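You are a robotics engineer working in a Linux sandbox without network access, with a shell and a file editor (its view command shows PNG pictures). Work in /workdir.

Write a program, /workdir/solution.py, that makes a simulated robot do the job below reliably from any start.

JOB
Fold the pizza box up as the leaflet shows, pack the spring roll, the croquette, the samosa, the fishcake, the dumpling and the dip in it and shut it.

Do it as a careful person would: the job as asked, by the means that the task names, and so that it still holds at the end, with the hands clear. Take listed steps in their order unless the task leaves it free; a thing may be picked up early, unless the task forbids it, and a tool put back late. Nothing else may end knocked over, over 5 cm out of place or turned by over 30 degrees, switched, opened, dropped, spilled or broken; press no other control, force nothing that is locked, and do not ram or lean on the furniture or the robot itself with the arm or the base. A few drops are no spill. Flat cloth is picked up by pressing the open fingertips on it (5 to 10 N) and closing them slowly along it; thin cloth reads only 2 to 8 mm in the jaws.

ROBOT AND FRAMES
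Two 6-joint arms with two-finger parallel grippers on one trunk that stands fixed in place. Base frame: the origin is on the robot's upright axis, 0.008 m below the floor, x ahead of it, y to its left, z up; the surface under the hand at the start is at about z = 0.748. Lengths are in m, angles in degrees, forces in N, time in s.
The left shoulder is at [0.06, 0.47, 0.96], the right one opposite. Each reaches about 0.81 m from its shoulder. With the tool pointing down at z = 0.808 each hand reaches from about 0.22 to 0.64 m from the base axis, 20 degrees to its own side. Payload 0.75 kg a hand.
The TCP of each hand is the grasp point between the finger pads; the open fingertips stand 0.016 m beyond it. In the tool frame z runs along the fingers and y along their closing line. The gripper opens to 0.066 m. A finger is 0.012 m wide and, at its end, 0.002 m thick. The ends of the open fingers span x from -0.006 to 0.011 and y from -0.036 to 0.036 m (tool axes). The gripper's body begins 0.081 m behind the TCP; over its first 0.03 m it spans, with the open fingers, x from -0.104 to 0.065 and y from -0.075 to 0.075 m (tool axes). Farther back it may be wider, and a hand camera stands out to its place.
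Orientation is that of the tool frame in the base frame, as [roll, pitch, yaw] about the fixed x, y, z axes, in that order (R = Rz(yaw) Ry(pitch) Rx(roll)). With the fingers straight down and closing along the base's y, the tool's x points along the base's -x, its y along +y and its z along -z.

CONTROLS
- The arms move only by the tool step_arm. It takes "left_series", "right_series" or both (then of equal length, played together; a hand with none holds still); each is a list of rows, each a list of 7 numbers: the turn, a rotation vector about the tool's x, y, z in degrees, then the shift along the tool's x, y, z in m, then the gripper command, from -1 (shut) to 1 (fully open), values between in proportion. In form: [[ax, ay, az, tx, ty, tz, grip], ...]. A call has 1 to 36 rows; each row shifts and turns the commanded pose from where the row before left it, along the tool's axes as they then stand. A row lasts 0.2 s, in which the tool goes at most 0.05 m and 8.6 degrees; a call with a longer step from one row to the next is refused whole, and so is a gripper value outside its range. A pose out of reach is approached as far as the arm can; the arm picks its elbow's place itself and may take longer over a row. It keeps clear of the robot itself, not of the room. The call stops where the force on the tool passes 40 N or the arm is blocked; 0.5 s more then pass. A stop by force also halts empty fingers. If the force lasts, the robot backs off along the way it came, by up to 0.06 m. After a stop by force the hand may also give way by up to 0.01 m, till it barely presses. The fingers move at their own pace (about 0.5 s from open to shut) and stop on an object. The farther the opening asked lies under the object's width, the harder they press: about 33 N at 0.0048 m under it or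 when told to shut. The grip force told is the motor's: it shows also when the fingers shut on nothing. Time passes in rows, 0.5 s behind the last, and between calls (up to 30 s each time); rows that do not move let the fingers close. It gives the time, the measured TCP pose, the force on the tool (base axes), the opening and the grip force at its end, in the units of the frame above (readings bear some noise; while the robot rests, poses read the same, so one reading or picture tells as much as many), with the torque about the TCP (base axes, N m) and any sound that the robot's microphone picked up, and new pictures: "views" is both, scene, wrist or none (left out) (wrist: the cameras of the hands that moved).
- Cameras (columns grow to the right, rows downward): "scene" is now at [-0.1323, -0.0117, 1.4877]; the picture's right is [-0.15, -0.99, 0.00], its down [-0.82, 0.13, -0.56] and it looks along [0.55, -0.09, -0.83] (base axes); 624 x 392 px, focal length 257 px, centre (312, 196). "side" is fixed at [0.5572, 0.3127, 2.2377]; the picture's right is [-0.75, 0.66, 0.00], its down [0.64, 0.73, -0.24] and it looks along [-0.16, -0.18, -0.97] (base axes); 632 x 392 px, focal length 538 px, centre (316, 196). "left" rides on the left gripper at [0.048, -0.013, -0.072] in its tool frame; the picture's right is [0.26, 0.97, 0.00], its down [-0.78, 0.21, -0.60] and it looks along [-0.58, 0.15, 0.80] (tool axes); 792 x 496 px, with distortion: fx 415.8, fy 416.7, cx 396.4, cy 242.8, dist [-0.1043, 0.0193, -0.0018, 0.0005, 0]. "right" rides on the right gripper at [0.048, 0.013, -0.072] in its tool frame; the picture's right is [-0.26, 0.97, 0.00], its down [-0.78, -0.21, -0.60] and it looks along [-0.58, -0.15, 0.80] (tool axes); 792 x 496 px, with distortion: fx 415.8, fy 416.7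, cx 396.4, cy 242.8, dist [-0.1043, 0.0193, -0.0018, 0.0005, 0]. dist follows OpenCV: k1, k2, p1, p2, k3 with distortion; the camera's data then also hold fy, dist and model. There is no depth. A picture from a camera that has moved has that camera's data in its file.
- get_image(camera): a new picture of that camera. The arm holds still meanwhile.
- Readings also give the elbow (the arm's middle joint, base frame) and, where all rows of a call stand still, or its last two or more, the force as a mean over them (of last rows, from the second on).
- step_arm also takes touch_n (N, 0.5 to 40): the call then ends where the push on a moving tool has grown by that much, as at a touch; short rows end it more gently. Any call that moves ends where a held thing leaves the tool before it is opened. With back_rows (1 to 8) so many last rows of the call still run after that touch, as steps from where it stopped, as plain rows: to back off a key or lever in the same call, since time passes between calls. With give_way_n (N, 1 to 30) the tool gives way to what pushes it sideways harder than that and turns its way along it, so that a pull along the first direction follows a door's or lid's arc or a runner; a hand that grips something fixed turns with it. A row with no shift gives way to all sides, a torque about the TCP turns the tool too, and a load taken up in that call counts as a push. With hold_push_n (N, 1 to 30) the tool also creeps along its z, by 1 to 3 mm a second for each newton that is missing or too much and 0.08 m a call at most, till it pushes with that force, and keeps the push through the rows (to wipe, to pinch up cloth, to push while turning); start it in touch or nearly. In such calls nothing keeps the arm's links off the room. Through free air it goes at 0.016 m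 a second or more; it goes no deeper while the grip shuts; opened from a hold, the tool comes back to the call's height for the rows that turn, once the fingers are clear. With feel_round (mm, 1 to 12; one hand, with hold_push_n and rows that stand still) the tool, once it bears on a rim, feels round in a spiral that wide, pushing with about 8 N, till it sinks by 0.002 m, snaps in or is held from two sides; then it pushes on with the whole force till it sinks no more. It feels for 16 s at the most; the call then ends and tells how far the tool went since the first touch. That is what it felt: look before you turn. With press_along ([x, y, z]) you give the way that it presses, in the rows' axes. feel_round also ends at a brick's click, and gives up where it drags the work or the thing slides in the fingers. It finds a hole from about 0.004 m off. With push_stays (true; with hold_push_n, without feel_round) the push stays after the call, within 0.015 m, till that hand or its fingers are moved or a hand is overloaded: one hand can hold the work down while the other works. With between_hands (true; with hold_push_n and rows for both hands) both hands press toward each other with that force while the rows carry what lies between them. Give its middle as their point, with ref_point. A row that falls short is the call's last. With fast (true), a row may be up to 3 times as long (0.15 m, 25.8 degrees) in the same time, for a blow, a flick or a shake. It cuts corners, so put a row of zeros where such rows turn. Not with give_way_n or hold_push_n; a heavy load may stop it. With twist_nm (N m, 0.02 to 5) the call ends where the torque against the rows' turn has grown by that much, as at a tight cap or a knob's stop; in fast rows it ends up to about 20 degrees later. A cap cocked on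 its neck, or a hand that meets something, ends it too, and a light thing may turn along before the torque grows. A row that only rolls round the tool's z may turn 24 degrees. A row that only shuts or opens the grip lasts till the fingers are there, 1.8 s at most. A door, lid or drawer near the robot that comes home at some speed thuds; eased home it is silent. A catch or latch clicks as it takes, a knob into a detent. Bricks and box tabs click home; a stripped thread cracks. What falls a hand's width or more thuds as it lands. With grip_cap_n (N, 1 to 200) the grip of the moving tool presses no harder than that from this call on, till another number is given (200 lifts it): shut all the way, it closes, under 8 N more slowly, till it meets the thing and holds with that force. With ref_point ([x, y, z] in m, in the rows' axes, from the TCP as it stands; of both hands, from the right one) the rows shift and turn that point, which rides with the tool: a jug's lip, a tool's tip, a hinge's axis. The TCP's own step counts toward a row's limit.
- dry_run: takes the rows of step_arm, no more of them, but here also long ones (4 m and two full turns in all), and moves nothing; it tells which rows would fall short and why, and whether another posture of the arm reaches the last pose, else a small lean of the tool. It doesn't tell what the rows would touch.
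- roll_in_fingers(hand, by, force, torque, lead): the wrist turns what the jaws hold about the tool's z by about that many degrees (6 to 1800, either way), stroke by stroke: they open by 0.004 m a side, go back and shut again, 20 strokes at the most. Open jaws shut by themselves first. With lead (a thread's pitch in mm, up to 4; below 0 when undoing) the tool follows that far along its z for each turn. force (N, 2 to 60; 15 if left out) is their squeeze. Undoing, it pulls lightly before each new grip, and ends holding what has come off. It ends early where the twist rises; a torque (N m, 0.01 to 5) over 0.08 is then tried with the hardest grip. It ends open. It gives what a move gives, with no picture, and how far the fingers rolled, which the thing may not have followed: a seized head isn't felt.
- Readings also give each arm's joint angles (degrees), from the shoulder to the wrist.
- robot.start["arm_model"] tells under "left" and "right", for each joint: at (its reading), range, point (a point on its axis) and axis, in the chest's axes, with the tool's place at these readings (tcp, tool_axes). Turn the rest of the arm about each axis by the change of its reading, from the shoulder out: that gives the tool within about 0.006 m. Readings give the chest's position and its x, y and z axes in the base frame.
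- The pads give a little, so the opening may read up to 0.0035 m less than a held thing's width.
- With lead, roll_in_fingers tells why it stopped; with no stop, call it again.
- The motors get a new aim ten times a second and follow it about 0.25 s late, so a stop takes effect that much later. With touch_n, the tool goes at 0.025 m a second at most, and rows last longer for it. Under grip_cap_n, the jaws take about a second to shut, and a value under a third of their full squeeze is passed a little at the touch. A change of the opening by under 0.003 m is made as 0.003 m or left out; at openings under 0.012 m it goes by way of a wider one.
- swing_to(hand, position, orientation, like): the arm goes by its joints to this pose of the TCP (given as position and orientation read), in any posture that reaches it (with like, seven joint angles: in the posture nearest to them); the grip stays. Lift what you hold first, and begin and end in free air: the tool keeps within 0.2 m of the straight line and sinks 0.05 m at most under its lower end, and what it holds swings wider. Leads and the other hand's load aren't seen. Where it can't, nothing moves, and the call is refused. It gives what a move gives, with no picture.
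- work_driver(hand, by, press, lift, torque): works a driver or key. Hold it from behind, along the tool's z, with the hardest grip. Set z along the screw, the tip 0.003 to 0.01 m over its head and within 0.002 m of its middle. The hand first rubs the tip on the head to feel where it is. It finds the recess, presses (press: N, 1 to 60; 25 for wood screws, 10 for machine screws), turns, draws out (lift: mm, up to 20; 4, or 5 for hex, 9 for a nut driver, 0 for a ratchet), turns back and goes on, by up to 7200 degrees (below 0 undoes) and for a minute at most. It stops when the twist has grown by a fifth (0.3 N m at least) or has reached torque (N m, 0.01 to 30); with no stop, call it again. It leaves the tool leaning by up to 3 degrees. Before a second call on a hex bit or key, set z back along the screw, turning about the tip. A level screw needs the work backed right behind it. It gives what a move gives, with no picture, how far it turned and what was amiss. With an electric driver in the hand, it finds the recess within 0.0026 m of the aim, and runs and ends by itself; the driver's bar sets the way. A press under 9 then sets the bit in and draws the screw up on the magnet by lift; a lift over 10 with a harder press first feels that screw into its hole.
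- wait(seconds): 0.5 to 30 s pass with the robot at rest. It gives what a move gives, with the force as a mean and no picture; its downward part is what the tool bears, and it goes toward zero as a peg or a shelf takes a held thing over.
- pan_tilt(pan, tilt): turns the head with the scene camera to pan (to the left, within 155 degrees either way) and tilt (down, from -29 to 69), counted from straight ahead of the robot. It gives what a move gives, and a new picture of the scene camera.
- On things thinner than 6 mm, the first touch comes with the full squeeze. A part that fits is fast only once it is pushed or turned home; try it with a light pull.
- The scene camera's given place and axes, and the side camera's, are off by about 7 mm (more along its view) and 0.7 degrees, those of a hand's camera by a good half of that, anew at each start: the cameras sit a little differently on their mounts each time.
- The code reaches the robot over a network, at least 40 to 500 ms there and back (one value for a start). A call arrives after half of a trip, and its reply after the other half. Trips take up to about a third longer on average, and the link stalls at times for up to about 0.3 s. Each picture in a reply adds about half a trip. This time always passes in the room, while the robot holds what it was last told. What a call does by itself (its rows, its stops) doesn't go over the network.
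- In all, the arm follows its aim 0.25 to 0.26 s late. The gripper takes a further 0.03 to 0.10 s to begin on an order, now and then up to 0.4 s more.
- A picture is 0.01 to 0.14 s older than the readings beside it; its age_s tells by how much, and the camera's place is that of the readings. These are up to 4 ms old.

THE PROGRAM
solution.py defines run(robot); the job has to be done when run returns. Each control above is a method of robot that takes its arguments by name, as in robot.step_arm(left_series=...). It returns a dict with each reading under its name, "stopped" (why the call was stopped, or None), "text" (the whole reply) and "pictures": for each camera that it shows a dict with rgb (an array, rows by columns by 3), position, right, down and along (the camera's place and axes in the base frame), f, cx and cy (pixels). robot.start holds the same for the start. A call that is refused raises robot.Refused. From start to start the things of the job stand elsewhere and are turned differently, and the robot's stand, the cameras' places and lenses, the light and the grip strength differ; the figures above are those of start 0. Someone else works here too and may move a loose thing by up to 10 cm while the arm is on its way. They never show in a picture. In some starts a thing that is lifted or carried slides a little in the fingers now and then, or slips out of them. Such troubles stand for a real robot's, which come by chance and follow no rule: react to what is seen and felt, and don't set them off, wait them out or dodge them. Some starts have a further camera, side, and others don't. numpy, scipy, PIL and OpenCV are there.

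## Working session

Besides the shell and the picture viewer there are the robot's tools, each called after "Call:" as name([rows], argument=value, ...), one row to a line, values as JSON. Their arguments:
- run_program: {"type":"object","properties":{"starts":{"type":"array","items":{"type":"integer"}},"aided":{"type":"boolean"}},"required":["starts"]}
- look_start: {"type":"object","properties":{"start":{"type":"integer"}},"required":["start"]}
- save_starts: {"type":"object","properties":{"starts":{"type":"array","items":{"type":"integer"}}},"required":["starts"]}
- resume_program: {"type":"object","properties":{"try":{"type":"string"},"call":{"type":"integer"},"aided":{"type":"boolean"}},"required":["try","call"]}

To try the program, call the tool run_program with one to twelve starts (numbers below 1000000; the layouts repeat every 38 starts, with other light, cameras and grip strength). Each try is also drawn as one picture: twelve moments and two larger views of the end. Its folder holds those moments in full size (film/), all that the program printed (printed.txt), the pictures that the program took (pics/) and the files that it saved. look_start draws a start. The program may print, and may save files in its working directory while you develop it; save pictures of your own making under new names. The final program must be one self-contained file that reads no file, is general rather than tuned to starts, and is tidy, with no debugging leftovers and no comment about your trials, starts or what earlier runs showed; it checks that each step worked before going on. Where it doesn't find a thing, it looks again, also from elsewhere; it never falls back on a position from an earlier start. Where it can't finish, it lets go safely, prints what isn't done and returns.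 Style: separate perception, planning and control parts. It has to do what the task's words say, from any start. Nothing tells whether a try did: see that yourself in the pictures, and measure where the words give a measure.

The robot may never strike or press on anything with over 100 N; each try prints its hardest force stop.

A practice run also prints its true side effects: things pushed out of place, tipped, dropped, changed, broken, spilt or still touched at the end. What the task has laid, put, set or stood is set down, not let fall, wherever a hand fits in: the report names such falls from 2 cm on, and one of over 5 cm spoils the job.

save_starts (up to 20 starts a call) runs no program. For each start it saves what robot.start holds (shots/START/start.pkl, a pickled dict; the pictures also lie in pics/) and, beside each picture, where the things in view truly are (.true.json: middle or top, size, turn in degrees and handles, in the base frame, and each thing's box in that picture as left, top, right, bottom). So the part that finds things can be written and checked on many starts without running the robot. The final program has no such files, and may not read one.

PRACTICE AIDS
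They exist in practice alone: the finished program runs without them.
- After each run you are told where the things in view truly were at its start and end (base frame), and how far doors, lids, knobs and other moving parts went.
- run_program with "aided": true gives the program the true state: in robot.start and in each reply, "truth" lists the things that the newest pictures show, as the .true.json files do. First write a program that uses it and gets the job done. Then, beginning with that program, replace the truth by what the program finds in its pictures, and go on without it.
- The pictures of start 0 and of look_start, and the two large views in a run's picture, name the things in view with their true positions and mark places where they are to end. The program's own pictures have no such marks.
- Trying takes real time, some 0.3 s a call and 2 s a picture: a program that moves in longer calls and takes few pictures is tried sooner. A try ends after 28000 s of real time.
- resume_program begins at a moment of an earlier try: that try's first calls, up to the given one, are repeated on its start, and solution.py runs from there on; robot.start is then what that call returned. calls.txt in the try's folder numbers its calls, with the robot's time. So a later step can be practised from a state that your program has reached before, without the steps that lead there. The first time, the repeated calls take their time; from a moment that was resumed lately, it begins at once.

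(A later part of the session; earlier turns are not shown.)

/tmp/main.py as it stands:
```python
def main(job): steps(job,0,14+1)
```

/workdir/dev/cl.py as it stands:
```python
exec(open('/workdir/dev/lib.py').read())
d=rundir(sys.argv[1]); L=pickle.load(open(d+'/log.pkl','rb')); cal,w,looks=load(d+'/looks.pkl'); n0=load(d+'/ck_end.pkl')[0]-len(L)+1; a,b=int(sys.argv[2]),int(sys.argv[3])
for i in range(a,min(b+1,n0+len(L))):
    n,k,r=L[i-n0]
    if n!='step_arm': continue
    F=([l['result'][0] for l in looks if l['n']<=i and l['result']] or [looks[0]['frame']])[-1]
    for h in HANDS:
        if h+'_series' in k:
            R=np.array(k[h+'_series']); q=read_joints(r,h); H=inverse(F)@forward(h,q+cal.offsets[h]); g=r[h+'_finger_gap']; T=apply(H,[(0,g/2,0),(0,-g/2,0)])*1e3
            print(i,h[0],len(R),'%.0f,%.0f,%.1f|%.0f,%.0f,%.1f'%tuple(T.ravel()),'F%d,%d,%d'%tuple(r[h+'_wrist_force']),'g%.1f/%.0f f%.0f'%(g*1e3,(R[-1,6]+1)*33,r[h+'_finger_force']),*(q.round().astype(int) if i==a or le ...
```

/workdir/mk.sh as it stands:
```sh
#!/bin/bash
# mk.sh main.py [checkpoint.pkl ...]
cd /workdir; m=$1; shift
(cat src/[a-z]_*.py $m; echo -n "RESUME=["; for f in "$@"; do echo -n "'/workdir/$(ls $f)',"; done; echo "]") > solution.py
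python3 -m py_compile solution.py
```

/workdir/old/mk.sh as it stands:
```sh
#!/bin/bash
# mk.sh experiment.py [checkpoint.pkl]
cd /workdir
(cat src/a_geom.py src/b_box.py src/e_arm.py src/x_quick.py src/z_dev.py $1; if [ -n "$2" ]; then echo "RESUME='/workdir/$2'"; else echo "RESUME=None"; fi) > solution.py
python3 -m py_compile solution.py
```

```bash
cd /workdir && cat src/e_arm.py src/f_bench.py
```

```text
# ===========================================================================
# Control: the arms
# ===========================================================================

JOINT_STIFFNESS = np.array([80, 220, 200, 80, 100, 20])  # N m a radian
MOST_ROWS = 36
MOST_TRIM = 3  # degrees
FULL_SQUEEZE = 200  # as a cap, this leaves the jaws all their strength
EMPTY_GAP = 0.0008  # jaws that read less than this hold nothing


class Rig:
    """The robot's arms and cameras, and its newest readings."""

    def __init__(self, robot):
        self.robot, self.reply, self.calibration = robot, robot.start, Calibration()
        self.arms = {side: Arm(self, side) for side in HANDS}
        self.clicks = 0

    def call(self, control, **arguments):
        try:
            reply = getattr(self.robot, control)(**arguments)
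        except self.robot.Refused as refusal:
            raise Setback(f"the robot refused {control}: {refusal}") from refusal
        self.clicks += reply.get("heard", "").count("click")
        return reply

    def wait(self, seconds):
        self.reply = self.call("wait", seconds=seconds)

    def views(self, cameras):
        self.wait(0.5)
        return [View(self.reply | self.call("get_image", camera=camera), camera, self.calibration) for camera in cameras]


class Arm:
    """Moves the true fingertips of one soft arm, allowing for sag, friction and wanted forces."""

    def __init__(self, rig, side):
        self.rig, self.side = rig, side
        self.trim = np.zeros(6)  # what is left of the following error, learnt on the way
        self.heading = np.zeros(6)  # the way each joint last turned, from -1 to 1
        self.force, self.finger = np.zeros(3), 0
        self.gap_asked = FULL_GAP
        self.carrying = False  # whether it matters if a thing leaves the jaws
        self.stops = 0
        self.goal = self.read()  # joint angles as they should read
        self.command = forward(side, self.goal + self.give(self.goal)[0]) @ inverse(TIP)
        if np.linalg.norm(step_of(DOWN @ self.command)[:3]) < 3:
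            self.command[:3, :3] = DOWN[:3, :3]

    def read(self):
        return read_joints(self.rig.reply, self.side)

    @property
    def offsets(self):
        return self.rig.calibration.offsets[self.side]

    @property
    def joints(self):
        return self.goal + self.offsets

    @property
    def aim(self):
        return forward(self.side, self.joints)

    @property
    def hand(self):
        return forward(self.side, self.read() + self.offsets)

    @property
    def gap(self):
        return self.rig.reply[f"{self.side}_finger_gap"]

    @property
    def balls(self):
        return arm_balls(self.side, self.joints, self.gap)

    def fingertip(self, finger):
        return place(self.hand @ shift(y=finger * self.gap / 2))

    def finger_toward(self, direction):
        return np.sign(self.aim[:3, 1] @ direction)

    def give(self, q):
        """Lead that each joint needs against the arm's weight, and against its friction."""
        elbow, wrist, hand = arm_chain(self.side, q)
        load = (8.7 * elbow + 8.9 * wrist + 2.9 * place(hand) - 20.5 * SHOULDER[self.side]) @ turn(Z, q[0])[:3, 0]
        return np.array([0, 0.4 - 0.24 * load, -0.3, 0, 0, 0]), np.array([0.33, 0.11 * abs(load), 0.42, 0.05, 0.07, 0.3])

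    def rows_to(self, q):
        """Rows that bring the read joint angles to q while the fingertips exert the present force."""
        self.heading = np.clip(self.heading + (q - self.goal) / 0.25, -1, 1)
        self.goal = q
        sag, friction = self.give(q)
        lead = friction * self.heading
        if self.force.any():
            points = place(forward(self.side, q + np.eye(7, 6) / 100) @ shift(y=self.finger * self.gap / 2))
            push = np.degrees((points[:6] - points[6]) @ self.force / np.radians(0.01) / JOINT_STIFFNESS)
            lead = push + np.where(lead * push < 0, lead * np.exp(-(push / friction) ** 2), lead)
        rows, ahead = [], np.minimum(q + sag + lead + self.trim, JOINT_STOPS)
        for pose in between(self.command, forward(self.side, ahead) @ inverse(TIP), 0.049, 8.5):
            rows.append([*step_of(inverse(self.command) @ pose).tolist(), 2 * self.gap_asked / FULL_GAP - 1])
            self.command = pose
        return rows

    def follow(self, path, gap=None, squeeze=None, push=None, finger=None):
        """Goes through true joint angles.

        The jaws go to the gap with the squeeze (N) at most. The push (N, base axes) is built up on the way,
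        at the finger on that side of the tool's y axis or, with 0, at both. What is left out stays as it was.
        """
        self.gap_asked = self.gap_asked if gap is None else float(np.clip(gap, 0, FULL_GAP))
        self.finger = self.finger if finger is None else finger
        options = {} if squeeze is None else {"grip_cap_n": float(squeeze)}
        steps = list(zip(path, np.linspace(self.force, self.force if push is None else push, len(path) + 1)[1:]))
        while steps:
            rows, sources, start = [], [], self.command
            for i, (q, self.force) in enumerate(steps):
                rows += self.rows_to(q - self.offsets)
                sources += [i] * (len(rows) - len(sources))
                if len(rows) > MOST_ROWS - 4:
                    break
            self.rig.reply = reply = self.rig.call("step_arm", **{f"{self.side}_series": rows}, **options)
            trouble = reply["stopped"]
            if not trouble:
                steps = steps[sources[self.rows_run(start, rows) - 1] + 1:]
                continue
            self.take_stock()
            if self.carrying or "left the tool" not in trouble:
                self.force, self.stops = np.zeros(3), self.stops + 1
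                raise Setback(f"the {self.side} arm was {trouble}")
            steps = steps[sources[min(int(re.search(r"row (\d+)", trouble)[1]), len(rows)) - 1]:]

    def rows_run(self, start, rows):
        """How many rows were run: one that falls short is its call's last, and the command stays where it got to."""
        note = self.rig.reply.get(f"{self.side} hand out of reach, approached as far as the arm can", "")
        shortfall = re.search(r"row (\d+):.*? short by ([\d.]+) m and ([\d.]+) degrees", note)
        if not shortfall:
            return len(rows)
        *whole, last = np.array(rows)[:int(shortfall[1]), :6]
        length = np.linalg.norm(last[3:]) + np.linalg.norm(last[:3]) / 1000
        missing = float(shortfall[2]) + float(shortfall[3]) / 1000
        self.command = reduce(np.matmul, map(step_pose, [*whole, last * max(1 - missing / (length + 1e-9), 0)]), start)
        return len(whole) + 1

    def take_stock(self):
        """At a stop the robot commands the pose that it measures, from which the shoulder then sags."""
        self.goal = self.read()
        self.command = forward(self.side, self.goal + self.give(self.goal)[0] * (0, 0.68, 0, 0, 0, 0)) @ inverse(TIP)
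        self.trim = np.zeros(6)

    def take_bearings(self):
        """Learns the following error in free air. One that is too large for sag means that a command was cut short."""
        self.trim += self.goal - self.read()
        if abs(self.trim).max() > MOST_TRIM:
            sag, friction = self.give(self.read())
            self.command = forward(self.side, self.read() + sag + friction * self.heading) @ inverse(TIP)
            self.trim = np.zeros(6)

    def move(self, *poses, metres=0.02, degrees=5, **options):
        """Goes straight from pose to pose, by at most the given metres and degrees a row."""
        steps = [step for pair in zip((self.aim, *poses), poses) for step in between(*pair, metres, degrees)]
        path = joints_for(self.side, np.array(steps))
        if joint_margin(path - self.offsets).min() < -4:
            raise Setback(f"a pose is out of the {self.side} arm's reach")
        self.follow(path, **options)

    def back_off(self, distance, **options):
        self.move(self.aim @ shift(z=-distance), **options)

    def stay(self, rows=3, **options):
        self.follow([self.joints] * rows, **options)

    @property
    def lag(self):
        return np.linalg.norm(place(self.hand) - place(self.aim))

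    def is_held_up(self, by):
        return place(self.hand)[2] > place(self.aim)[2] + by

    def settle(self, within=0.0015):
        """Takes up the following error, unless the hand turns out to rest on something."""
        trim, first_lag = self.trim, self.lag
        for _ in range(4):
            if self.lag < within:
                return
            lag = self.goal - self.read()
            self.trim = np.clip(self.trim + lag * [0.8, 0.8, 0.8, 0.5, 0.5, 0.5], -MOST_TRIM, MOST_TRIM)
            self.heading = np.clip(self.heading + lag / 0.15, -1, 1)
            self.stay(1)
        if self.lag > max(0.75 * first_lag, 0.003):
            dbg('blocked settle',mm(first_lag),mm(self.lag)) #DBG
            self.trim = trim

    def press(self, push, finger=0):
        """Builds up a push on what the fingertips touch, at the depth where they are found to bear."""
        self.stay(push=0.4 * push, finger=finger)
        short = (self.fingertip(finger) - place(self.aim @ shift(y=finger * self.gap / 2))) @ unit(push)
        self.move(*[shift(*short * unit(push)) @ self.aim] * 3, push=push)
        missing = (push + self.rig.reply[f"{self.side}_wrist_force"]) @ unit(push)
        if missing > 3:
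            self.stay(push=push + missing * unit(push))

    def shut(self, squeeze):
        """Closes the jaws till they come to rest."""
        for _ in range(6):
            before = self.gap
            self.stay(4, gap=0, squeeze=squeeze)
            if self.gap < CARD or self.gap > before - 0.0005:
                return

    def grip_card(self):
        self.shut(FULL_SQUEEZE)
        if not EMPTY_GAP < self.gap < 0.012:
            raise Setback(f"the {self.side} hand missed the card")

    def let_go(self, gap):
        """Stops pushing before the jaws open, so that the fingers neither jump nor drag."""
        if self.force.any():
            self.move(*[shift(z=0.003) @ self.aim] * 2, push=0)
        self.stay(gap=gap)


# ===========================================================================
# Control: looking, travelling, holding and moving the box
# ===========================================================================

class Bench:
    """The robot at the table, with what it knows of the things there."""

    def __init__(self, robot):
        self.rig = Rig(robot)
        self.arms = self.rig.arms
        self.world = self.planner = None
        self.held = None  # the way in which a hand now holds the box still
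        self.seen_at = None  # the readings at the last look
        self.doubt = {}  # for the creases that were worked since that look, the ranges in which their angles lie
        self.surveys = 0

    @property
    def box(self):
        return self.world.box

    def expect(self, angles):
        self.world.box = self.box.folded(angles)

    def survey(self):
        """Finds the things from high up, then calibrates arms and cameras on close views of them."""
        views = self.high_views()
        fingers = {side: match_fingers([view for view in views if view.camera == side]) for side in HANDS}
        for view in views:
            view.hidden = view.robot_mask()
        learn_table_colour(views)
        world = find_things(views, TABLE_GUESS)
        learn_table_colour(views, world)
        world = calibrate(views, fingers, world, (40, 30, 20, 10))
        world = calibrate(views, fingers, find_things(views, world.table_height), (15, 10, 6))
        for name in "board", "leaflet":
            dbg('share',name,'%.2f'%outline_share(views, world, name),'%.2f'%SCORES[name]) #DBG
            if outline_share(views, world, name) < 0.45:
                raise Setback(f"the {name} was not seen clearly")
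        self.adopt(world)
        self.adopt(calibrate(views + self.close_views(), fingers, self.world, (30, 15, 8, 5)))
        learn_table_colour(views, self.world)
        self.world.table_map = map_table(views, self.world)
        self.world.foods = find_foods([view for view in views if view.camera != "left"], FOODS, place(self.world.board),
                                      0.16, self.world.table_height + BOARD_HEIGHT)
        surveyed = self.box.frame
        self.look(self.arms["left"])
        if not is_near(surveyed, self.box.frame, 0.012, 4):
            raise Setback("the blank does not lie where it was first seen")

    def high_views(self):
        """Views over the whole table, each time from somewhat other places."""
        views = []
        for side in reversed(HANDS):
            arm = self.arms[side]
            self.rig.calibration.offsets[side] = np.zeros(6)
            for q in joints_for(side, survey_poses(side, self.surveys)):
                arm.follow(joint_line(arm.joints, q), gap=FULL_GAP)
                views += self.rig.views([side])
        self.surveys += 1
        return views + self.rig.views(["scene"])

    def close_views(self):
        views = []
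        targets = [place(self.world.board), *apply(self.box.frame, [(x, y, 0) for x in (-0.07, 0.07) for y in (-0.13, 0.15)])]
        for side, arm in self.arms.items():
            stances = self.planner.viewpoints(side, targets[side == "left":], 0.22)
            for q in sorted(most_varied(stances, [arm.joints], 5), key=lambda q: -q[5] * SIGN[side]):
                self.travel(arm, forward(side, q))
                views += self.rig.views([side])
            self.rest(arm)
        return views

    def adopt(self, world):
        self.world, self.planner = world, Planner(world, self.rig.calibration)

    def travel(self, arm, pose, gap=None):
        route = self.planner.route(arm.side, arm.joints, joints_for(arm.side, pose), max(arm.gap, gap or 0),
                                   self.arms[OTHER[arm.side]].balls)
        arm.follow(route, gap=gap)
        arm.take_bearings()

    def rest(self, arm):
        pose = self.planner.rest_pose(arm.side)
        if np.linalg.norm(place(pose) - place(arm.aim)) > 0.005:
            self.travel(arm, pose, FULL_GAP)

    def rest_arms(self):
        for arm in self.arms.values() if self.world else ():
            self.rest(arm)

    def look(self, arm, roam=True):
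        """Finds the box anew, and the angles of the creases in doubt; if need be, the arm looks from elsewhere."""
        views, stances = self.rig.views([arm.side, OTHER[arm.side], "scene"]), [arm.joints]
        while True:
            try:
                self.world.update_box(track_box(views, self.world, self.doubt))
                self.seen_at, self.doubt = self.rig.reply, {}
                return
            except Setback:
                targets = [place(self.box.crease(name, 0)) for name in self.doubt] or [place(self.box.frame)]
                fresh = most_varied(self.planner.viewpoints(arm.side, targets, 0.28), stances, 1)
                if not roam or not fresh or len(stances) > 3:
                    raise
            stances += fresh
            self.travel(arm, forward(arm.side, stances[-1]), FULL_GAP)
            views = self.rig.views([arm.side, "scene"]) + [view for view in views if view.camera in HANDS]

    def glance(self, arm):
        """Finds the box's place anew, if that can be done from where the hands are."""
        with suppress(Setback):
            self.world.update_box(track_box(self.rig.views([arm.side, "scene"]), self.world, {}))

    def stand_back(self, arm):
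        """Rests the arms and looks. Rough angles from the head camera first let them find their way round the box."""
        self.world.box = search_angles(self.rig.views(["scene"]), self.box, self.doubt)
        self.rest(arm)
        if self.held is None:
            self.rest_arms()
        self.look(arm)

    def let_go(self):
        """Both hands stop pushing, open a little and draw back from whatever they touch; the one that holds goes last."""
        for arm in sorted(self.arms.values(), key=lambda arm: arm.force.any()):
            with suppress(Setback):
                arm.let_go(arm.gap + 0.02 * (arm.gap > EMPTY_GAP))
                if self.world and place(arm.aim)[2] < self.world.table_height + 0.27:
                    arm.back_off(0.03)
                    arm.back_off(0.04)
        self.held = None

    def hover(self, way):
        """Brings a hand to the start of a way and looks from there; tells whether the box was where it was expected."""
        arm, expected = self.arms[way.side], self.box.frame @ way.keys[0]
        if self.seen_at is not self.rig.reply or not is_near(arm.aim, expected):
            self.travel(arm, expected, way.gap)
            self.look(arm)
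            if not is_near(self.box.frame @ way.keys[0], expected):
                return False
            if not is_near(arm.aim, expected):
                self.travel(arm, expected, way.gap)
        return True

    def get_ready(self, task):
        """Brings the box to where the task can be done and the hands to their starts; gives the option chosen."""
        least = EASILY
        for _ in range(6):
            option = self.planner.choose(task, self.held, least)
            if option is None:
                self.move_box([task, *folds_left(self.box)])
                least = BARELY
                continue
            work, hold = option[0], next((way for way in option if way.press), None)
            if hold is not self.held:
                self.release_hold()
            if hold is None:
                self.rest(self.arms[OTHER[work.side]])
            if (hold is self.held or self.take_hold(hold)) and self.hover(work):
                return option
        raise Setback("the box could not be brought to a place where the hands can work on it")

    def take_hold(self, way):
        arm = self.arms[way.side]
        self.rest(self.arms[OTHER[way.side]])
        if not self.hover(way):
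            return False
        start, pose = self.box.frame @ way.keys[:2]
        arm.move(start, pose @ shift(z=-0.008), gap=way.gap)
        arm.settle(0.002)
        arm.move(pose, metres=0.004)
        if way.gap < FULL_GAP:
            arm.shut(FULL_SQUEEZE)
        arm.press(-way.press * Z)
        self.held = way
        return True

    def release_hold(self):
        if self.held:
            way, self.held = self.held, None
            arm = self.arms[way.side]
            arm.let_go(way.gap)
            arm.move(arm.aim @ inverse(way.keys[1]) @ way.keys[0])

    def slip_under(self, arm, path, hinge, degrees):
        """The holding hand tips the box about a line across it, so that the other one gets under an edge that lay flat."""
        holder, axis = self.arms[self.held.side], self.box.frame @ shift(y=hinge)
        level = holder.aim
        arm.move(shift(z=0.008) @ path[0], gap=0, squeeze=10)
        arm.settle()
        holder.stay(2, push=0)
        holder.move(*[axis @ turn(X, degrees) @ inverse(axis) @ level] * 3, metres=0.005, degrees=1.5)
        snap(holder.side,'scene') #DBG
        arm.move(*path, metres=0.005)
        snap(arm.side,'scene') #DBG
        holder.move(level, metres=0.005, degrees=1.5)
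        holder.press(-self.held.press * Z)

    def grip_side(self, way, radius):
        """Grips a side from above; where it leans out, the closing jaws stand it up."""
        arm, name = self.arms[way.side], way.pose.args[0]
        outward = self.box.crease(name, self.box.angles[name])[:3, 0] * (1, 1, 0) * (WALL_HEIGHT + radius) / 2
        above, astride = shift(*outward) @ way.pose(self.box, 90, radius, [0.075 - radius, 0])
        arm.move(above, above, gap=0.04 + np.linalg.norm(outward))
        arm.move(astride)
        arm.settle(0.002)
        arm.move(way.pose(self.box, 90, radius), metres=0.005, gap=0, squeeze=15)
        arm.grip_card()

    def move_box(self, tasks):
        """Slides the box to a place that suits the tasks: by a side if one stands, else by pressing on the blank."""
        self.release_hold()
        sides = standing_sides(self.box)
        way, path = self.planner.find_move(tasks)
        if is_near(path[0], path[-1], 0.006, 2):
            return
        arm = self.arms[way.side]
        self.rest(self.arms[OTHER[way.side]])
        if not self.hover(way):
            return
        self.doubt = {name: (20, 100) for name in sides if self.box.angles["front wall"] < 70}
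        if sides:
            self.grip_side(way, 0.025)
        else:
            arm.move(way.pose(self.box, 0.07, 0.012, 0), gap=way.gap)
            arm.move(way.pose(self.box, 0.07, CARD / 2, 0), metres=0.004)
            arm.press(-6 * Z)
        grip = inverse(self.box.frame) @ arm.aim
        arm.move(*path[1:] @ grip, metres=0.01, degrees=2.5)
        self.world.update_box(self.box.placed(path[-1]))
        if sides:
            arm.settle(0.002)
        arm.let_go(max(arm.gap, 0.03))
        arm.move(path[-1] @ way.keys[0])
        self.look(arm)
```

```bash
cd /workdir && cat fr.sh seg.sh ov.sh st.sh; cat dev/ims.py; cat src/z_dev.py; ls runs | tail -15; ls runs/095_start329 | head
```

```text
#!/bin/bash
# fr.sh RUN_START [n] : the front step
d=/workdir/runs/${1%_*}_start${1#*_}; echo "== $1"
awk '/CK 2 /{f=1} /CK 3 /{exit} f||!s; ' s=$(grep -c "CK 2 " $d/out.txt) $d/out.txt | grep -E "${G:-snap|HEARD|EXC|look|blocked|ready}" | sed -E "s/ !?(nbe|fbe|bw)-?[0-9]+//g; s/ (ns|fs|nfe|ffe)(8[89]|9[0-2])\b//g; s/snap [0-9]+ ([0-9]+) 7[0-9]+/\1/; s/ t0//; s/\[\(.*\)\] Setback//; s/ box [0-9]+ [0-9]+ y[-0-9.]+//" | sed -n "${2:-1,30}p" | cut -c1-110
#!/bin/bash
# seg.sh 080_2 from to [grep -v]
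d=/workdir/runs/${1%_*}_start${1#*_}
awk -v a=$2 -v b=$3 '{n=substr($1,2)+0} n>=a&&n<=b' $d/out.txt | grep -v "${4:-^$}" | sed 's/  */ /g; s/\[ /[/g; s/stopped in row//; s/the force on the tool passed its limit at//; s/(the readings are.*//; s/; the commanded pose.*//' | sed -E "s, (ns|fs|nfe|ffe)(88|89|90)\b,,g" | cut -c1-${W:-200}
#!/bin/bash
# ov.sh 085
for d in /workdir/runs/$1_start*; do echo "== ${d#*runs/} $(grep -E "CK" $d/out.txt | sed -E 's/\[([0-9]+)\] CK ([0-9a-z]+) .*/\2:\1/' | tr '\n' ' ')"; grep -E "EXC|HEARD|GAVE|NOTE" $d/out.txt | sed -E "s/\('([a-z_A-Z<>]+)', [0-9]+\)/\1/g; s/stopped in row//; s/the force on the tool passed its limit at//; s/\(the readings are from after the stop\)//; s/; the commanded pose.*//" | cut -c1-170 | head -${2:-8}; done
#!/bin/bash
# st.sh first last [run_start ...]
cd /workdir; a=$1; echo "def main(job): steps(job,$1,$2+1)" > /tmp/main.py; shift; shift; cks=""
for r in "$@"; do d=runs/${r%_*}_start${r#*_}; cks="$cks $d/ck_$((a-1)).pkl"; echo -n "$d "; grep "CK $((a-1)) " $d/out.txt; done
./mk.sh /tmp/main.py $cks
exec(open('/workdir/dev/lib.py').read())
# ims.py RUN scale cols call[:x0,y0,x1,y1]...
d=rundir(sys.argv[1]); sc=float(sys.argv[2]); ims=[]; labels=[]
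for a in sys.argv[4:]:
    n,_,crop=a.partition(':')
    for f in sorted(glob.glob(d+'/c%04d_*.jpg'%int(n))):
        im=cv2.imread(f)
        if crop: x0,y0,x1,y1=map(int,crop.split(',')); im=im[y0:y1,x0:x1]
        k=min(792*sc/im.shape[1],496*sc/im.shape[0]); ims.append(cv2.resize(im,None,fx=k,fy=k,interpolation=cv2.INTER_AREA if k<1 else cv2.INTER_CUBIC)); labels.append(os.path.basename(f)[1:-4])
if os.path.exists('/tmp/m.png'): os.remove('/tmp/m.png')
sheet(ims,int(sys.argv[3]),labels=labels)

# ---- development harness ----
import pickle, builtins, time, traceback, sys
np.set_printoptions(precision=3, suppress=True, linewidth=200)
class Log:
    def __init__(s,robot):
        s.robot=robot; s.log=[]; s.start=robot.start; s.Refused=robot.Refused; s.T={}; s.age={}; s.add('start',{},robot.start)
    def add(s,n,k,r):
        s.log.append((n,k,{a:(b if a!='pictures' else {c:{x:y for x,y in p.items() if x!='rgb'} for c,p in b.items()}) for a,b in r.items() if a!='text'}))
        for c,p in r.get('pictures',{}).items():
            p['file']='c%04d_%s.jpg'%(s.n(),c); cv2.imwrite(p['file'],p['rgb'][...,::-1],[cv2.IMWRITE_JPEG_QUALITY,95,cv2.IMWRITE_JPEG_SAMPLING_FACTOR,cv2.IMWRITE_JPEG_SAMPLING_FACTOR_444])
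        if n=='step_arm': s.T={}
        for t in r.get('truth',[]) if r.get('pictures') else []: s.T[t['name'].replace('pizza box ','').replace('left','near').replace('right','far').replace('lid wing','wing')]=t
        if r.get('stopped'): dbg('STOPPED',r['stopped'][:110])
        if r.get('heard'): dbg('HEARD',r['heard'])
        for a in r:
            if 'leant' in a or 'out of reach' in a: dbg('NOTE',a,r[a])
    def n(s): return len(s.log)-1+CALL0
    def __getattr__(s,n):
        if n.startswith('__'): raise AttributeError(n)
        def f(**k):
            r=getattr(s.robot,n)(**k); s.add(n,k,r); return r
        return f
def dbg(*a): builtins.print('[%d]'%LOG.n() if LOG else '',*a,file=OUT or sys.stdout,flush=True)
def short(n): return ''.join(w[0] for w in n.split())+('g' if 'wing' in n else '')
def mm(v): return ' '.join(str(int(round(1e3*x))) for x in np.ravel(v))
class _P(pickle.Pickler):
    def persistent_id(s,o):
        if o is LOG and o is not None: return 'LOG'
        if (isinstance(o,type) or type(o) is type(dbg)) and globals().get(o.__name__) is o and o.__module__==Log.__module__: return o.__name__
class _U(pickle.Unpickler):
    def persistent_load(s,i): return globals()[i]
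def dump(name,state):
    with open(name,'wb') as f: _P(f).dump(state)
def load(name): return _U(open(name,'rb')).load()
def checkpoint(name,state): dump('ck_%s.pkl'%name.replace(' ','_'),(LOG.n(),state)); dbg('CK',name,'t=%d real=%d'%(state.rig.reply['clock'],time.time()-T0))
def light(v): return dict(camera=v.camera,joints=v.joints,gaps=v.gaps,picture={k:x for k,x in v.picture.items() if k!='rgb'})
def box_report(b,names=()):
    T=LOG.T; t=T.get('pizza box'); s='box %s y%.1f'%(mm(place(b.frame)[:2]),yaw_of(b.frame))
    if t: s+=' err %s %.1f t%g'%(mm(place(b.frame)-t['centre']),yaw_of(b.frame)-t['yaw'],t['tilt'])
    for n in PANELS:
        tv=T.get(n,{}).get('now')
        if n in names or (tv is not None and abs(tv-b.angles[n])>6): s+=' %s%s=%d'%('' if n in names else '!',short(n),round(b.angles[n]))+('' if tv is None else '/%d'%round(tv))
    return s
def snap(*cams):
    if 'truth' not in LOG.start: return
    for c in cams: r=LOG.get_image(camera=c)
    t=LOG.T.get('pizza box'); R=[x for n,k,x in LOG.log if 'clock' in x and 'left_wrist_force' in x][-1]; h=cams[0]
    dbg('snap',*([mm(t['centre']),'y%g t%g'%(t['yaw'],t['tilt'])] if t else []),*['%s%d'%(short(n),round(LOG.T[n]['now'])) for n in PANELS if n in LOG.T and abs(LOG.T[n]['now'])>1],'F%d,%d,%d g%.1f'%(*R[h+'_wrist_force'],R[h+'_finger_gap']*1e3))
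def fsnap(arm,name):
    if 'truth' not in LOG.start: return
    LOG.get_image(camera=arm.side); t=LOG.T.get(name); dbg('  ',name,*([mm(t['centre']),'y%g t%g'%(t['yaw'],t['tilt']),'in hand',mm(apply(inverse(arm.hand),t['centre']))] if t else []),'g%.1f f%.1f'%(arm.gap*1e3,arm.rig.reply[arm.side+'_finger_force']))
LOOKS=[]; FLOOKS=[]
def _foods(r,views,names,middle,reach,height,solids=()):
    a=(middle,reach,height,solids)
    FLOOKS.append(dict(views=[light(v) for v in views],names=list(names),args=a,truth=dict(LOG.T),result=r)); dump('flooks.pkl',FLOOKS); T=LOG.T
    dbg('foods',len(FLOOKS)-1,*[n[:3]+'%d'%(100*SCORES.get(n,0))+(':none' if n not in r else ':?' if n not in T else ':'+mm((place(r[n])-T[n]['centre'])[:2]).replace(' ',',')) for n in names])
def wrap(owner,name,after):
    get,put=(owner.__getitem__,owner.__setitem__) if isinstance(owner,dict) else (partial(getattr,owner),partial(setattr,owner)); f=get(name)
    def g(*a,**k):
        try: r=f(*a,**k)
        except Setback as e:
            if LOG: after(e,*a,**k)
            raise
        if LOG: after(r,*a,**k)
        return r
    put(name,g)
def _track(r,views,world,ranges,*a,**k):
    bad=isinstance(r,Setback); LOOKS.append(dict(n=LOG.n(),views=[light(v) for v in views],frame=world.box.frame,angles=world.box.angles,ranges=ranges,truth=dict(LOG.T),result=None if bad else (r.frame,r.angles)))
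    dbg('look',len(LOOKS)-1,*(('FAIL',r,box_report(world.box,ranges)) if bad else (box_report(r,ranges),)))
def _survey(r,b):
    if isinstance(r,Setback): return
    c=b.rig.calibration; T={t['name']:t for n,k,x in LOG.log for t in x.get('truth',[])}; LOG.T={'pizza box':T['pizza box']} if T else {}
    dbg('survey',box_report(b.box),'leaf',mm(place(b.world.leaflet)[:2]),round(yaw_of(b.world.leaflet)),'off',*[o.round(1) for o in c.offsets.values()],*[n[:2]+(str(round(1e3*np.linalg.norm((place(F)-T[n]['centre'])[:2]))) if n in T else '') for n,F in b.world.foods.items()])
def _cal(r,views,*a): dump('survey.pkl',[light(v) for v in views])
wrap(globals(),'find_foods',_foods); wrap(globals(),'track_box',_track); wrap(globals(),'calibrate',_cal); wrap(globals(),'find_things',_cal); wrap(Bench,'survey',_survey)
def wayname(w): return w.side[0]+str([round(float(x),3) if not isinstance(x,str) else short(x) for x in w.pose.args]+[float(x) for x in w.pose.keywords.values()]).replace(' ','').replace("'",'').replace('.0,',',').replace('.0]',']')
wrap(Planner,'find_move',lambda r,*a:dbg('MOVE',*((r,) if isinstance(r,Setback) else (r[0] and wayname(r[0]),'to',mm(place(r[1][-1])[:2]),round(yaw_of(r[1][-1]))))))
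wrap(Bench,'get_ready',lambda r,*a:isinstance(r,Setback) or dbg('ready',*[wayname(w) for w in r]))
wrap(Arm,'grip_card',lambda r,a:0.0012<a.gap<0.003 or dbg('grip gap',a.gap))
STEPS[0]=(STEPS[0][0],Bench.survey)
def exc(e): dbg('EXC',[(f.name,f.lineno) for f in traceback.extract_tb(e.__traceback__) if f.name not in('g','run','main','steps','see_through')],repr(e))
def steps(job,a,b=99):
    for i,(text,action) in list(enumerate(STEPS))[a:b]:
        if not see_through(job,text,action): dbg('GAVE UP',text); job.rest_arms(); return
        checkpoint(str(i),job); save(job)
def save(job): pickle.dump(LOG.log,open('log.pkl','wb')); dump('looks.pkl',(job.rig.calibration,job.world,LOOKS))
LOG=OUT=None; CALL0=0; T0=time.time()
def run(robot):
    global LOG,OUT,CALL0,T0
    OUT=open('out.txt','w'); LOG=Log(robot); T0=time.time()
    if RESUME and robot.start['clock']>1:
        CALL0,job=min(map(load,RESUME),key=lambda c:sum(np.linalg.norm(np.subtract(c[1].rig.reply[h+'_position'],robot.start[h+'_position'])) for h in HANDS) if 'left_position' in robot.start else abs(c[1].rig.reply['clock']+1-robot.start['clock']))
    else: job=Bench(LOG)
    try: main(job)
    except Exception as e: exc(e)
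    finally: save(job); checkpoint('end',job)
094_start90
094_start91
094_start96
095_start310
095_start311
095_start312
095_start313
095_start314
095_start316
095_start317
095_start318
095_start324
095_start325
095_start329
095_start331
c0000_left.jpg
c0000_right.jpg
c0000_scene.jpg
c0000_side.jpg
c0003_right.jpg
c0006_right.jpg
c0009_right.jpg
c0012_left.jpg
c0015_left.jpg
c0018_left.jpg
```

```bash
cd /workdir && ./ov.sh 095 | cut -c1-220
```

```text
== 095_start310 0:64 1:324 2:439 3:516 4:587 5:622 6:639 7:661 8:683 9:733 10:777 11:800 12:829 13:851 14:906 end:906 
[499] HEARD click, click
== 095_start311 0:65 1:477 2:599 3:695 4:760 5:798 6:816 7:841 8:890 9:940 10:987 11:1013 12:1043 13:1065 14:1119 end:1119 
[424] EXC [fold_sides, pry_up, pry_once, lean_to, move, follow] Setback('the left arm was  3 (left hand):  40 N 
[679] HEARD click, click
== 095_start312 0:91 1:385 2:500 3:583 4:635 5:674 6:693 7:716 8:745 9:772 10:798 11:823 12:849 13:879 14:933 end:933 
[26] EXC [survey, find_things, found] Setback('the leaflet was not found')
[566] HEARD click, click
== 095_start313 0:64 1:392 2:514 3:597 4:650 5:686 6:704 7:726 8:756 9:781 10:805 11:830 12:851 13:875 14:936 end:936 
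[579] HEARD click, click
[580] NOTE left hand out of reach, approached as far as the arm can row 1 (row 1: the arm can't take that pose from this posture; short by 0.0 m and 3.0 degrees)
[925] EXC [shut_box, stand_back, rest_arms, rest, travel, route] Setback('the left arm has no free route')
== 095_start314 0:65 1:438 2:590 3:676 4:743 5:779 6:798 7:819 8:839 9:864 10:887 11:938 12:988 13:1010 14:1066 end:1066 
[324] EXC [fold_sides, pry_up, pry_once, lean_to, move, follow] Setback('the left arm was  3 (left hand):  40 N 
[380] EXC [fold_sides, pry_up, pry_once, lean_to, move, follow] Setback('the left arm was  2 (left hand):  40 N 
[663] HEARD click, click
== 095_start316 0:65 1:445 2:545 3:632 4:699 5:735 6:752 7:774 8:797 9:847 10:869 11:914 12:943 13:970 14:1025 end:1025 
[352] NOTE left hand out of reach, approached as far as the arm can row 1 (row 1: the arm can't take that pose from this posture; short by 0.005 m and 2.0 degrees)
[376] NOTE left hand out of reach, approached as far as the arm can row 1 (row 1: the arm can't take that pose from this posture; short by 0.005 m and 2.0 degrees)
[619] HEARD click, click
== 095_start317 0:63 1:453 2:578 3:655 4:722 5:758 6:778 7:799 8:850 9:903 10:954 11:980 12:1004 13:1031 14:1087 end:1087 
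[427] NOTE left hand out of reach, approached as far as the arm can row 7 (row 7: the arm can't take that pose from this posture; short by 0.007 m and 2.0 degrees)
[430] NOTE left hand out of reach, approached as far as the arm can row 5 (row 5: the arm can't take that pose from this posture; short by 0.005 m and 2.0 degrees)
[446] NOTE left hand out of reach, approached as far as the arm can row 5 (row 5: the arm can't take that pose from this posture; short by 0.006 m and 2.0 degrees)
[641] HEARD click, click
[706] NOTE the left forearm leant on something, up to 6 N 
== 095_start318 0:63 1:431 2:530 3:617 4:687 5:722 6:740 7:762 8:787 9:815 10:839 11:892 12:917 13:943 14:1003 end:1003 
[154] EXC [fold_sides, pry_up, pry_once, lean_to, move, follow] Setback('the left arm was  6 (left hand):  40 N 
[604] HEARD click, click
== 095_start324 0:65 1:490 2:608 3:683 4:752 5:787 6:805 7:829 8:855 9:885 10:910 11:955 12:980 13:1006 14:1062 end:1062 
[128] EXC [fold_sides, pry_up, pry_once, lean_to, move, follow] Setback('the left arm was  6 (left hand):  40 N 
[669] HEARD click, click
== 095_start325 0:65 1:480 2:601 3:682 4:731 5:788 6:806 7:828 8:862 9:892 10:922 11:946 12:976 13:997 14:1054 end:1054 
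[159] EXC [fold_sides, pry_up, pry_once, lean_to, move] Setback("a pose is out of the left arm's reach")
[191] NOTE left hand out of reach, approached as far as the arm can row 2 (row 2: joint 6 at its end (1 is at the shoulder); short by 0.002 m and 3.0 degrees)
[192] NOTE left hand out of reach, approached as far as the arm can row 1 (row 1: joint 6 at its end (1 is at the shoulder); short by 0.001 m and 4.0 degrees)
[193] NOTE left hand out of reach, approached as far as the arm can row 1 (row 1: joint 6 at its end (1 is at the shoulder); short by 0.005 m and 4.0 degrees)
[194] NOTE left hand out of reach, approached as far as the arm can row 1 (row 1: joint 6 at its end (1 is at the shoulder); short by 0.005 m and 4.0 degrees)
[195] NOTE left hand out of reach, approached as far as the arm can row 1 (row 1: joint 6 at its end (1 is at the shoulder); short by 0.004 m and 4.0 degrees)
[197] NOTE left hand out of reach, approached as far as the arm can row 1 (row 1: joint 6 at its end (1 is at the shoulder); short by 0.003 m and 4.0 degrees)
[198] NOTE left hand out of reach, approached as far as the arm can row 1 (row 1: joint 6 at its end (1 is at the shoulder); short by 0.006 m and 4.0 degrees)
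== 095_start329 0:64 1:471 2:606 end:1193 
[153] EXC [fold_sides, pry_up, pry_once, lean_to, move, follow] Setback('the left arm was  2 (left hand):  40 N 
[396] EXC [fold_sides, pry_up, pry_once, lean_to, move, follow] Setback('the left arm was  2 (left hand):  40 N 
[855] EXC [fold_front, pinch_front, sink_to] Setback('the fingers do not get down beside the front wall')
[931] EXC [fold_front, pinch_front, sink_to] Setback('the fingers do not get down beside the front wall')
[989] EXC [fold_front, pinch_front, sink_to] Setback('the fingers do not get down beside the front wall')
[1069] EXC [fold_front, pinch_front, sink_to] Setback('the fingers do not get down beside the front wall')
[1128] EXC [fold_front, pinch_front, sink_to] Setback('the fingers do not get down beside the front wall')
[1184] EXC [fold_front, pinch_front, sink_to] Setback('the fingers do not get down beside the front wall')
== 095_start331 0:65 1:443 2:628 3:706 4:770 5:807 6:828 7:849 8:874 9:923 10:975 11:1006 12:1038 13:1062 14:1118 end:1118 
[257] NOTE left hand out of reach, approached as far as the arm can row 2 (row 2: the arm can't take that pose from this posture; short by 0.006 m and 2.0 degrees)
[389] EXC [fold_sides, pry_up, pry_once, lean_to, move, follow] Setback('the left arm was  4 (left hand):  40 N 
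[691] HEARD click, click
[754] NOTE the left forearm leant on something, up to 11 N 
```

```bash
cd /workdir && W=170 ./seg.sh 095_329 470 870; ls runs/095_start329 | grep -E "^c0(6|7|8)" | tr '\n' ' '
```

```text
[471] look 28 box 433 333 y-32.6 ns=84
[471] CK 1 t=778 real=952
[477] look 29 box 435 333 y-32.5
[488] look 30 box 434 336 y-32.5
[488] ready l[nfe,-0.005,-90,-1,0.04] r[0.07,90,-0.19,45]
[501] look 31 box 435 335 y-31.9 ns=81 nfe=94
[510] look 32 box 434 333 y-32.0
[520] look 33 box 434 336 y-32.2
[520] ready l[ffe,0.005,90,-1,0.04] r[0,0,-0.19,45]
[531] look 34 box 434 334 y-32.3 fs=79 ffe=94
[536] look 35 box 436 333 y-32.3
[536] ready l[nbe,0.005,90,1,0.04] r[0,0,-0.19,45]
[550] look 36 FAIL the near side was not seen clearly box 436 333 y-32.3 ns=81 nbe=90
[554] look 37 box 436 333 y-32.7 ns=82 nbe=93
[557] MOVE l[ns,0,0,1] to 375 212 0
[564] look 38 box 436 334 y-32.7
[576] look 39 box 377 212 y0.4 ns=82 fs=80
[583] look 40 box 377 211 y0.3
[594] look 41 box 378 213 y0.4
[594] ready l[fbe,-0.005,-90,1,0.04] r[-0.07,0,-0.135,30]
[606] look 42 box 378 213 y0.4 fs=80 fbe=93
[606] CK 2 t=1068 real=1324
[615] look 43 box 377 214 y0.5
[626] look 44 box 383 214 y0.5
[626] ready r[-0.068,0] l[ns,-0.04,0,1] l[0.068,0] l[0,90]
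[643] look 45 box 390 223 y3.4
[647] look 46 box 392 232 y3.7
[656] STOPPED  4 (left hand): the held thing left the tool
[658] STOPPED  3 (left hand): the held thing left the tool
[660] STOPPED  3 (left hand): the held thing left the tool
[697] look 47 box 383 236 y4.4 fw=55 wt=5 iw=95
[704] look 48 box 384 235 y4.4
[704] MOVE l[ns,0,0,1] to 363 225 0
[710] look 49 box 383 237 y4.5
[726] look 50 box 364 227 y0.4 ns=82 fs=80
[731] look 51 box 364 226 y0.4
[742] look 52 box 370 230 y0.8
[742] ready r[-0.068,0] l[ns,-0.04,0,1] l[0.068,0] l[0,90]
[755] STOPPED  1 (right hand): the held thing left the tool
[760] look 53 box 363 231 y1.3
[769] STOPPED  4 (left hand): the held thing left the tool
[807] look 54 box 365 238 y2.1 fw=55 wt=8 iw=93
[814] look 55 box 367 237 y2.2
[820] look 56 box 366 238 y2.3
[831] look 57 box 370 244 y2.3
[831] ready r[-0.068,0] l[ns,-0.04,0,1] l[0.068,0] l[0,90]
[848] look 58 box 367 245 y3.5
[855] EXC [('fold_front', 2254), ('pinch_front', 2200), ('sink_to', 2195)] Setback('the fingers do not get down beside the front wall')
[870] look 59 box 369 241 y2.6 fw=52 wt=30 iw=74
[870] MOVE l[fs,0.05,0,-1] to 363 225 0
c0604_left.jpg c0605_right.jpg c0606_scene.jpg c0613_left.jpg c0614_right.jpg c0615_scene.jpg c0624_right.jpg c0625_left.jpg c0626_scene.jpg c0642_left.jpg c0643_scene.jpg c0646_left.jpg c0647_scene.jpg c0695_left.jpg c0696_right.jpg c0697_scene.jpg c0699_scene.jpg c0702_left.jpg c0703_right.jpg c0704_scene.jpg c0708_left.jpg c0709_right.jpg c0710_scene.jpg c0724_left.jpg c0725_right.jpg c0726_scene.jpg c0729_left.jpg c0730_right.jpg c0731_scene.jpg c0740_right.jpg c0741_left.jpg c0742_scene.jpg c0759_left.jpg c0760_scene.jpg c0805_left.jpg c0806_right.jpg c0807_scene.jpg c0809_scene.jpg c0812_left.jpg c0813_right.jpg c0814_scene.jpg c0818_left.jpg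 c0819_right.jpg c0820_scene.jpg c0829_right.jpg c0830_left.jpg c0831_scene.jpg c0847_left.jpg c0848_scene.jpg c0864_scene.jpg c0868_left.jpg c0869_right.jpg c0870_scene.jpg c0873_left.jpg c0874_right.jpg c0875_scene.jpg c0888_left.jpg c0889_right.jpg c0890_scene.jpg c0893_left.jpg c0894_right.jpg c0895_scene.jpg 
```

```bash
cd /workdir && python3 dev/ims.py 095_329 0.6 3 624 625 642 646 695 696 759 805 806; python3 dev/cl.py 095_329 626 697 | cut -c1-170
```

```text
627 r 3 -66,-224,14.7|-66,-224,14.7 F-3,-4,2 g0.0/0 f24 
628 r 1 -67,-222,12.7|-67,-222,12.7 F-3,-3,2 g0.0/0 f23 
629 l 2 -105,38,29.8|-103,38,29.8 F-2,1,2 g1.9/0 f30 
630 l 7 -106,42,49.8|-104,42,49.8 F3,-3,-4 g1.9/0 f30 
631 r 6 -67,-207,6.6|-67,-207,6.6 F0,1,1 g0.0/0 f23 
632 l 5 -106,41,29.8|-104,41,29.8 F-2,6,5 g1.9/0 f29 
633 l 3 -105,41,29.8|-104,41,29.8 F-1,2,10 g1.9/0 f30 
634 l 3 -105,41,29.7|-104,41,29.7 F0,3,16 g1.9/0 f30 
635 r 12 -59,-154,66.4|-59,-154,66.4 F-2,-9,2 g0.0/0 f24 
636 r 3 -64,-152,66.0|-64,-190,30.4 F1,-1,2 g52.0/52 f0 
637 r 19 -62,-69,61.8|-62,-106,25.4 F-4,-12,9 g52.4/52 f0 
638 l 2 -105,44,29.5|-103,44,29.5 F3,2,-8 g2.0/0 f30 
639 l 3 -125,38,32.7|-85,38,32.9 F0,0,-3 g39.9/40 f0 
640 l 5 -127,39,111.2|-88,39,111.1 F0,0,-3 g39.9/40 f0 
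644 r 4 -69,-63,60.5|-69,-100,24.0 F-5,-6,7 g52.5/52 f1 
648 l 16 67,-67,86.5|67,-129,86.5 F-6,4,0 g62.1/62 f0 
649 l 1 71,-70,83.6|71,-132,83.9 F-5,6,0 g62.1/62 f0 
650 l 1 65,-73,84.8|64,-135,84.4 F2,-1,-3 g62.1/62 f0 
651 l 1 71,-68,87.7|71,-130,88.0 F7,-6,-2 g62.1/62 f0 
652 l 1 69,-70,85.9|69,-132,86.3 F2,0,1 g62.1/62 f0 
653 l 5 67,-71,55.1|67,-133,55.2 F-1,0,8 g62.2/62 f1 
654 l 5 68,-76,41.2|67,-137,41.9 F2,-2,16 g61.9/62 f0 
655 l 4 65,-69,28.5|65,-104,28.2 F3,-3,0 g34.8/40 f13 
656 l 4 68,-71,23.4|68,-105,23.3 F1,-1,2 g34.3/35 f2 stopped in row 4 (left hand): the held t
657 l 1 69,-72,23.4|69,-106,23.2 F3,-2,1 g34.3/35 f2 
658 l 4 72,-79,19.6|72,-111,19.7 F-3,1,1 g31.8/31 f1 stopped in row 3 (left hand): the held t
659 l 2 71,-80,18.4|71,-112,18.7 F1,0,4 g31.5/31 f4 
660 l 3 72,-85,14.3|72,-114,14.8 F-1,1,1 g29.4/29 f1 stopped in row 3 (left hand): the held t
661 l 1 71,-83,12.9|71,-113,13.3 F0,0,4 g29.8/29 f3 
662 l 3 70,-88,11.2|70,-110,11.4 F-6,6,4 g22.3/22 f1 
663 r 5 -70,-135,124.2|-70,-173,88.2 F4,6,-2 g52.2/52 f0 
664 l 13 71,-100,14.6|71,-109,14.7 F7,-6,-5 g8.2/0 f30 
665 l 3 71,-98,14.5|71,-111,14.6 F6,-6,-3 g12.8/11 f5 
666 l 2 68,-100,14.9|68,-112,14.1 F-5,6,1 g12.6/11 f5 
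667 l 4 68,-102,14.9|68,-110,14.4 F-6,6,0 g8.2/0 f21 
668 l 6 68,-102,12.3|68,-111,13.0 F5,-6,10 g8.7/0 f22 
669 l 6 68,-102,12.3|68,-111,13.0 F-2,0,0 g9.2/8 f7 
670 l 3 70,-101,12.9|70,-109,13.6 F6,-5,-3 g8.7/11 f23 
671 l 3 69,-99,13.2|69,-114,12.3 F-3,3,2 g15.0/11 f2 
672 l 4 69,-103,12.9|69,-111,12.4 F-1,3,0 g8.3/0 f19 
673 l 6 69,-102,11.5|69,-110,12.1 F3,-5,11 g8.7/0 f21 
674 l 6 68,-102,11.6|68,-110,12.2 F-2,1,1 g8.7/8 f21 
675 l 3 71,-99,14.7|71,-111,15.7 F6,-4,0 g11.9/11 f4 
676 l 3 69,-100,15.0|69,-112,14.3 F-5,6,1 g11.7/11 f4 
677 l 4 69,-101,14.9|69,-110,14.4 F-6,5,2 g8.3/0 f21 
678 l 6 68,-101,12.1|68,-109,12.7 F3,-4,12 g8.7/0 f22 
679 l 6 68,-101,12.2|68,-110,12.8 F-1,0,2 g8.7/8 f22 
680 l 3 70,-100,14.8|70,-111,15.8 F6,-5,-3 g11.7/11 f4 
681 l 3 70,-100,13.7|70,-112,13.0 F-5,5,1 g11.6/11 f3 
682 l 4 70,-103,13.3|70,-111,12.8 F-2,2,2 g8.2/0 f28 
683 l 6 69,-102,12.2|69,-110,12.8 F4,-4,11 g8.5/0 f29 
684 l 6 68,-101,12.4|68,-110,13.0 F-1,1,0 g9.2/8 f9 
685 l 3 68,-99,11.3|68,-107,11.9 F2,-2,-3 g8.7/11 f23 
686 l 3 70,-100,13.4|70,-112,12.7 F-3,4,1 g11.6/11 f4 
687 l 4 70,-102,13.1|70,-111,12.6 F-1,2,1 g8.3/0 f22 
688 l 6 69,-101,11.4|69,-110,12.0 F5,-6,9 g8.7/0 f23 
689 l 6 69,-101,11.4|69,-110,12.0 F-1,1,0 g9.2/8 f7 
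690 r 22 -171,-647,301.3|-107,-661,300.2 F3,0,2 g66.0/66 f0 
691 l 2 68,-98,12.7|68,-108,13.3 F1,0,-3 g9.2/8 f8 
692 l 3 69,-70,13.8|69,-136,18.7 F1,-2,-3 g66.0/66 f0 
693 l 8 71,-57,103.5|71,-123,104.1 F0,0,-4 g66.0/66 f0 
```

View /tmp/m.png

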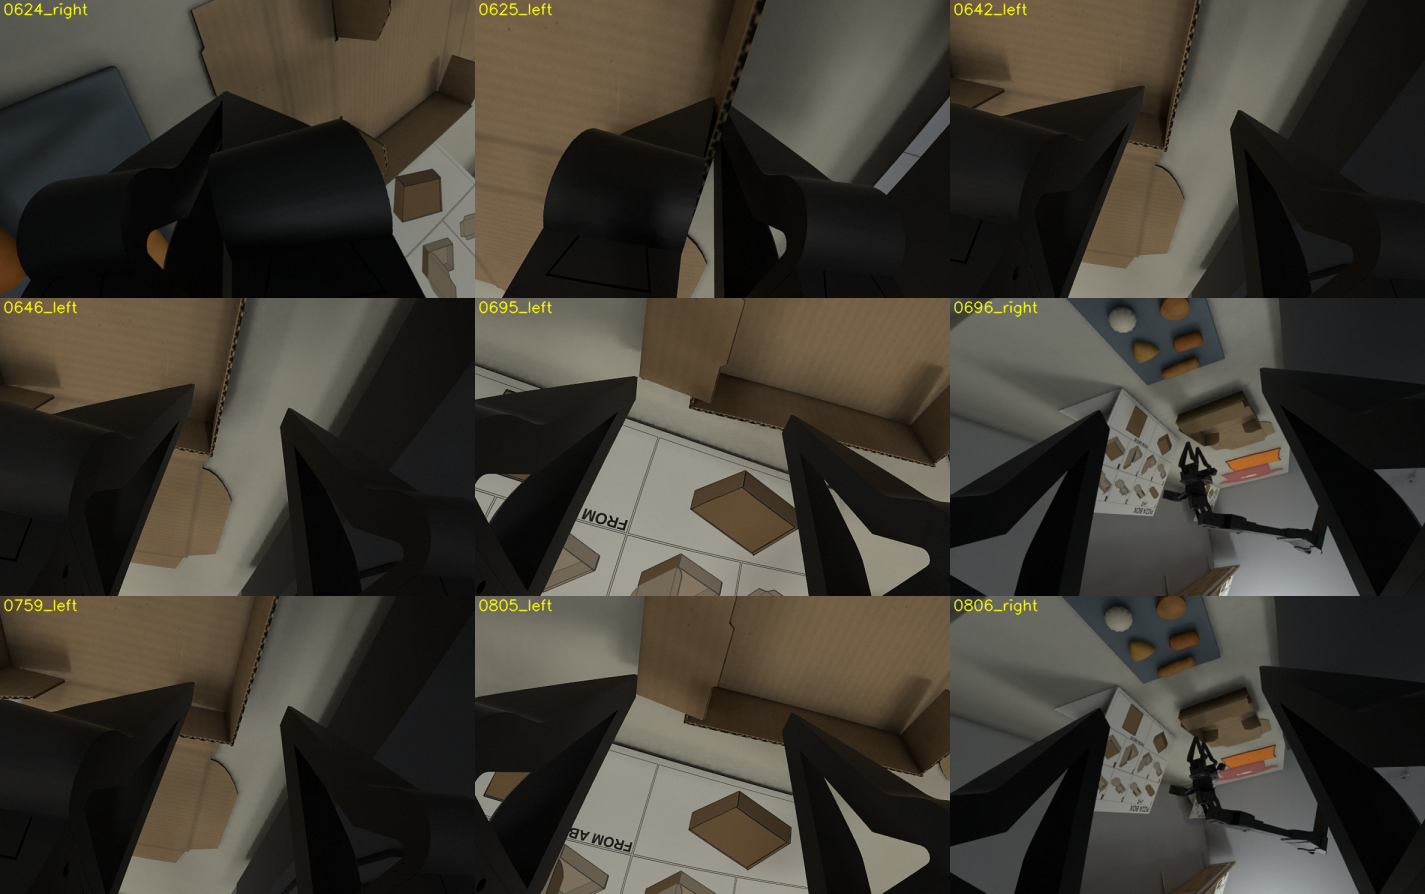

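```bash
cd /workdir && python3 dev/ims.py 095_329 0.6 3 626:130,100,370,250 643:130,100,370,250 647:130,100,370,250 697:130,100,370,250 760:130,100,370,250 848:130,100,370,250; ./st.sh 3 3 095_329
```

```text
runs/095_start329 [606] CK 2 t=1068 real=1324
```

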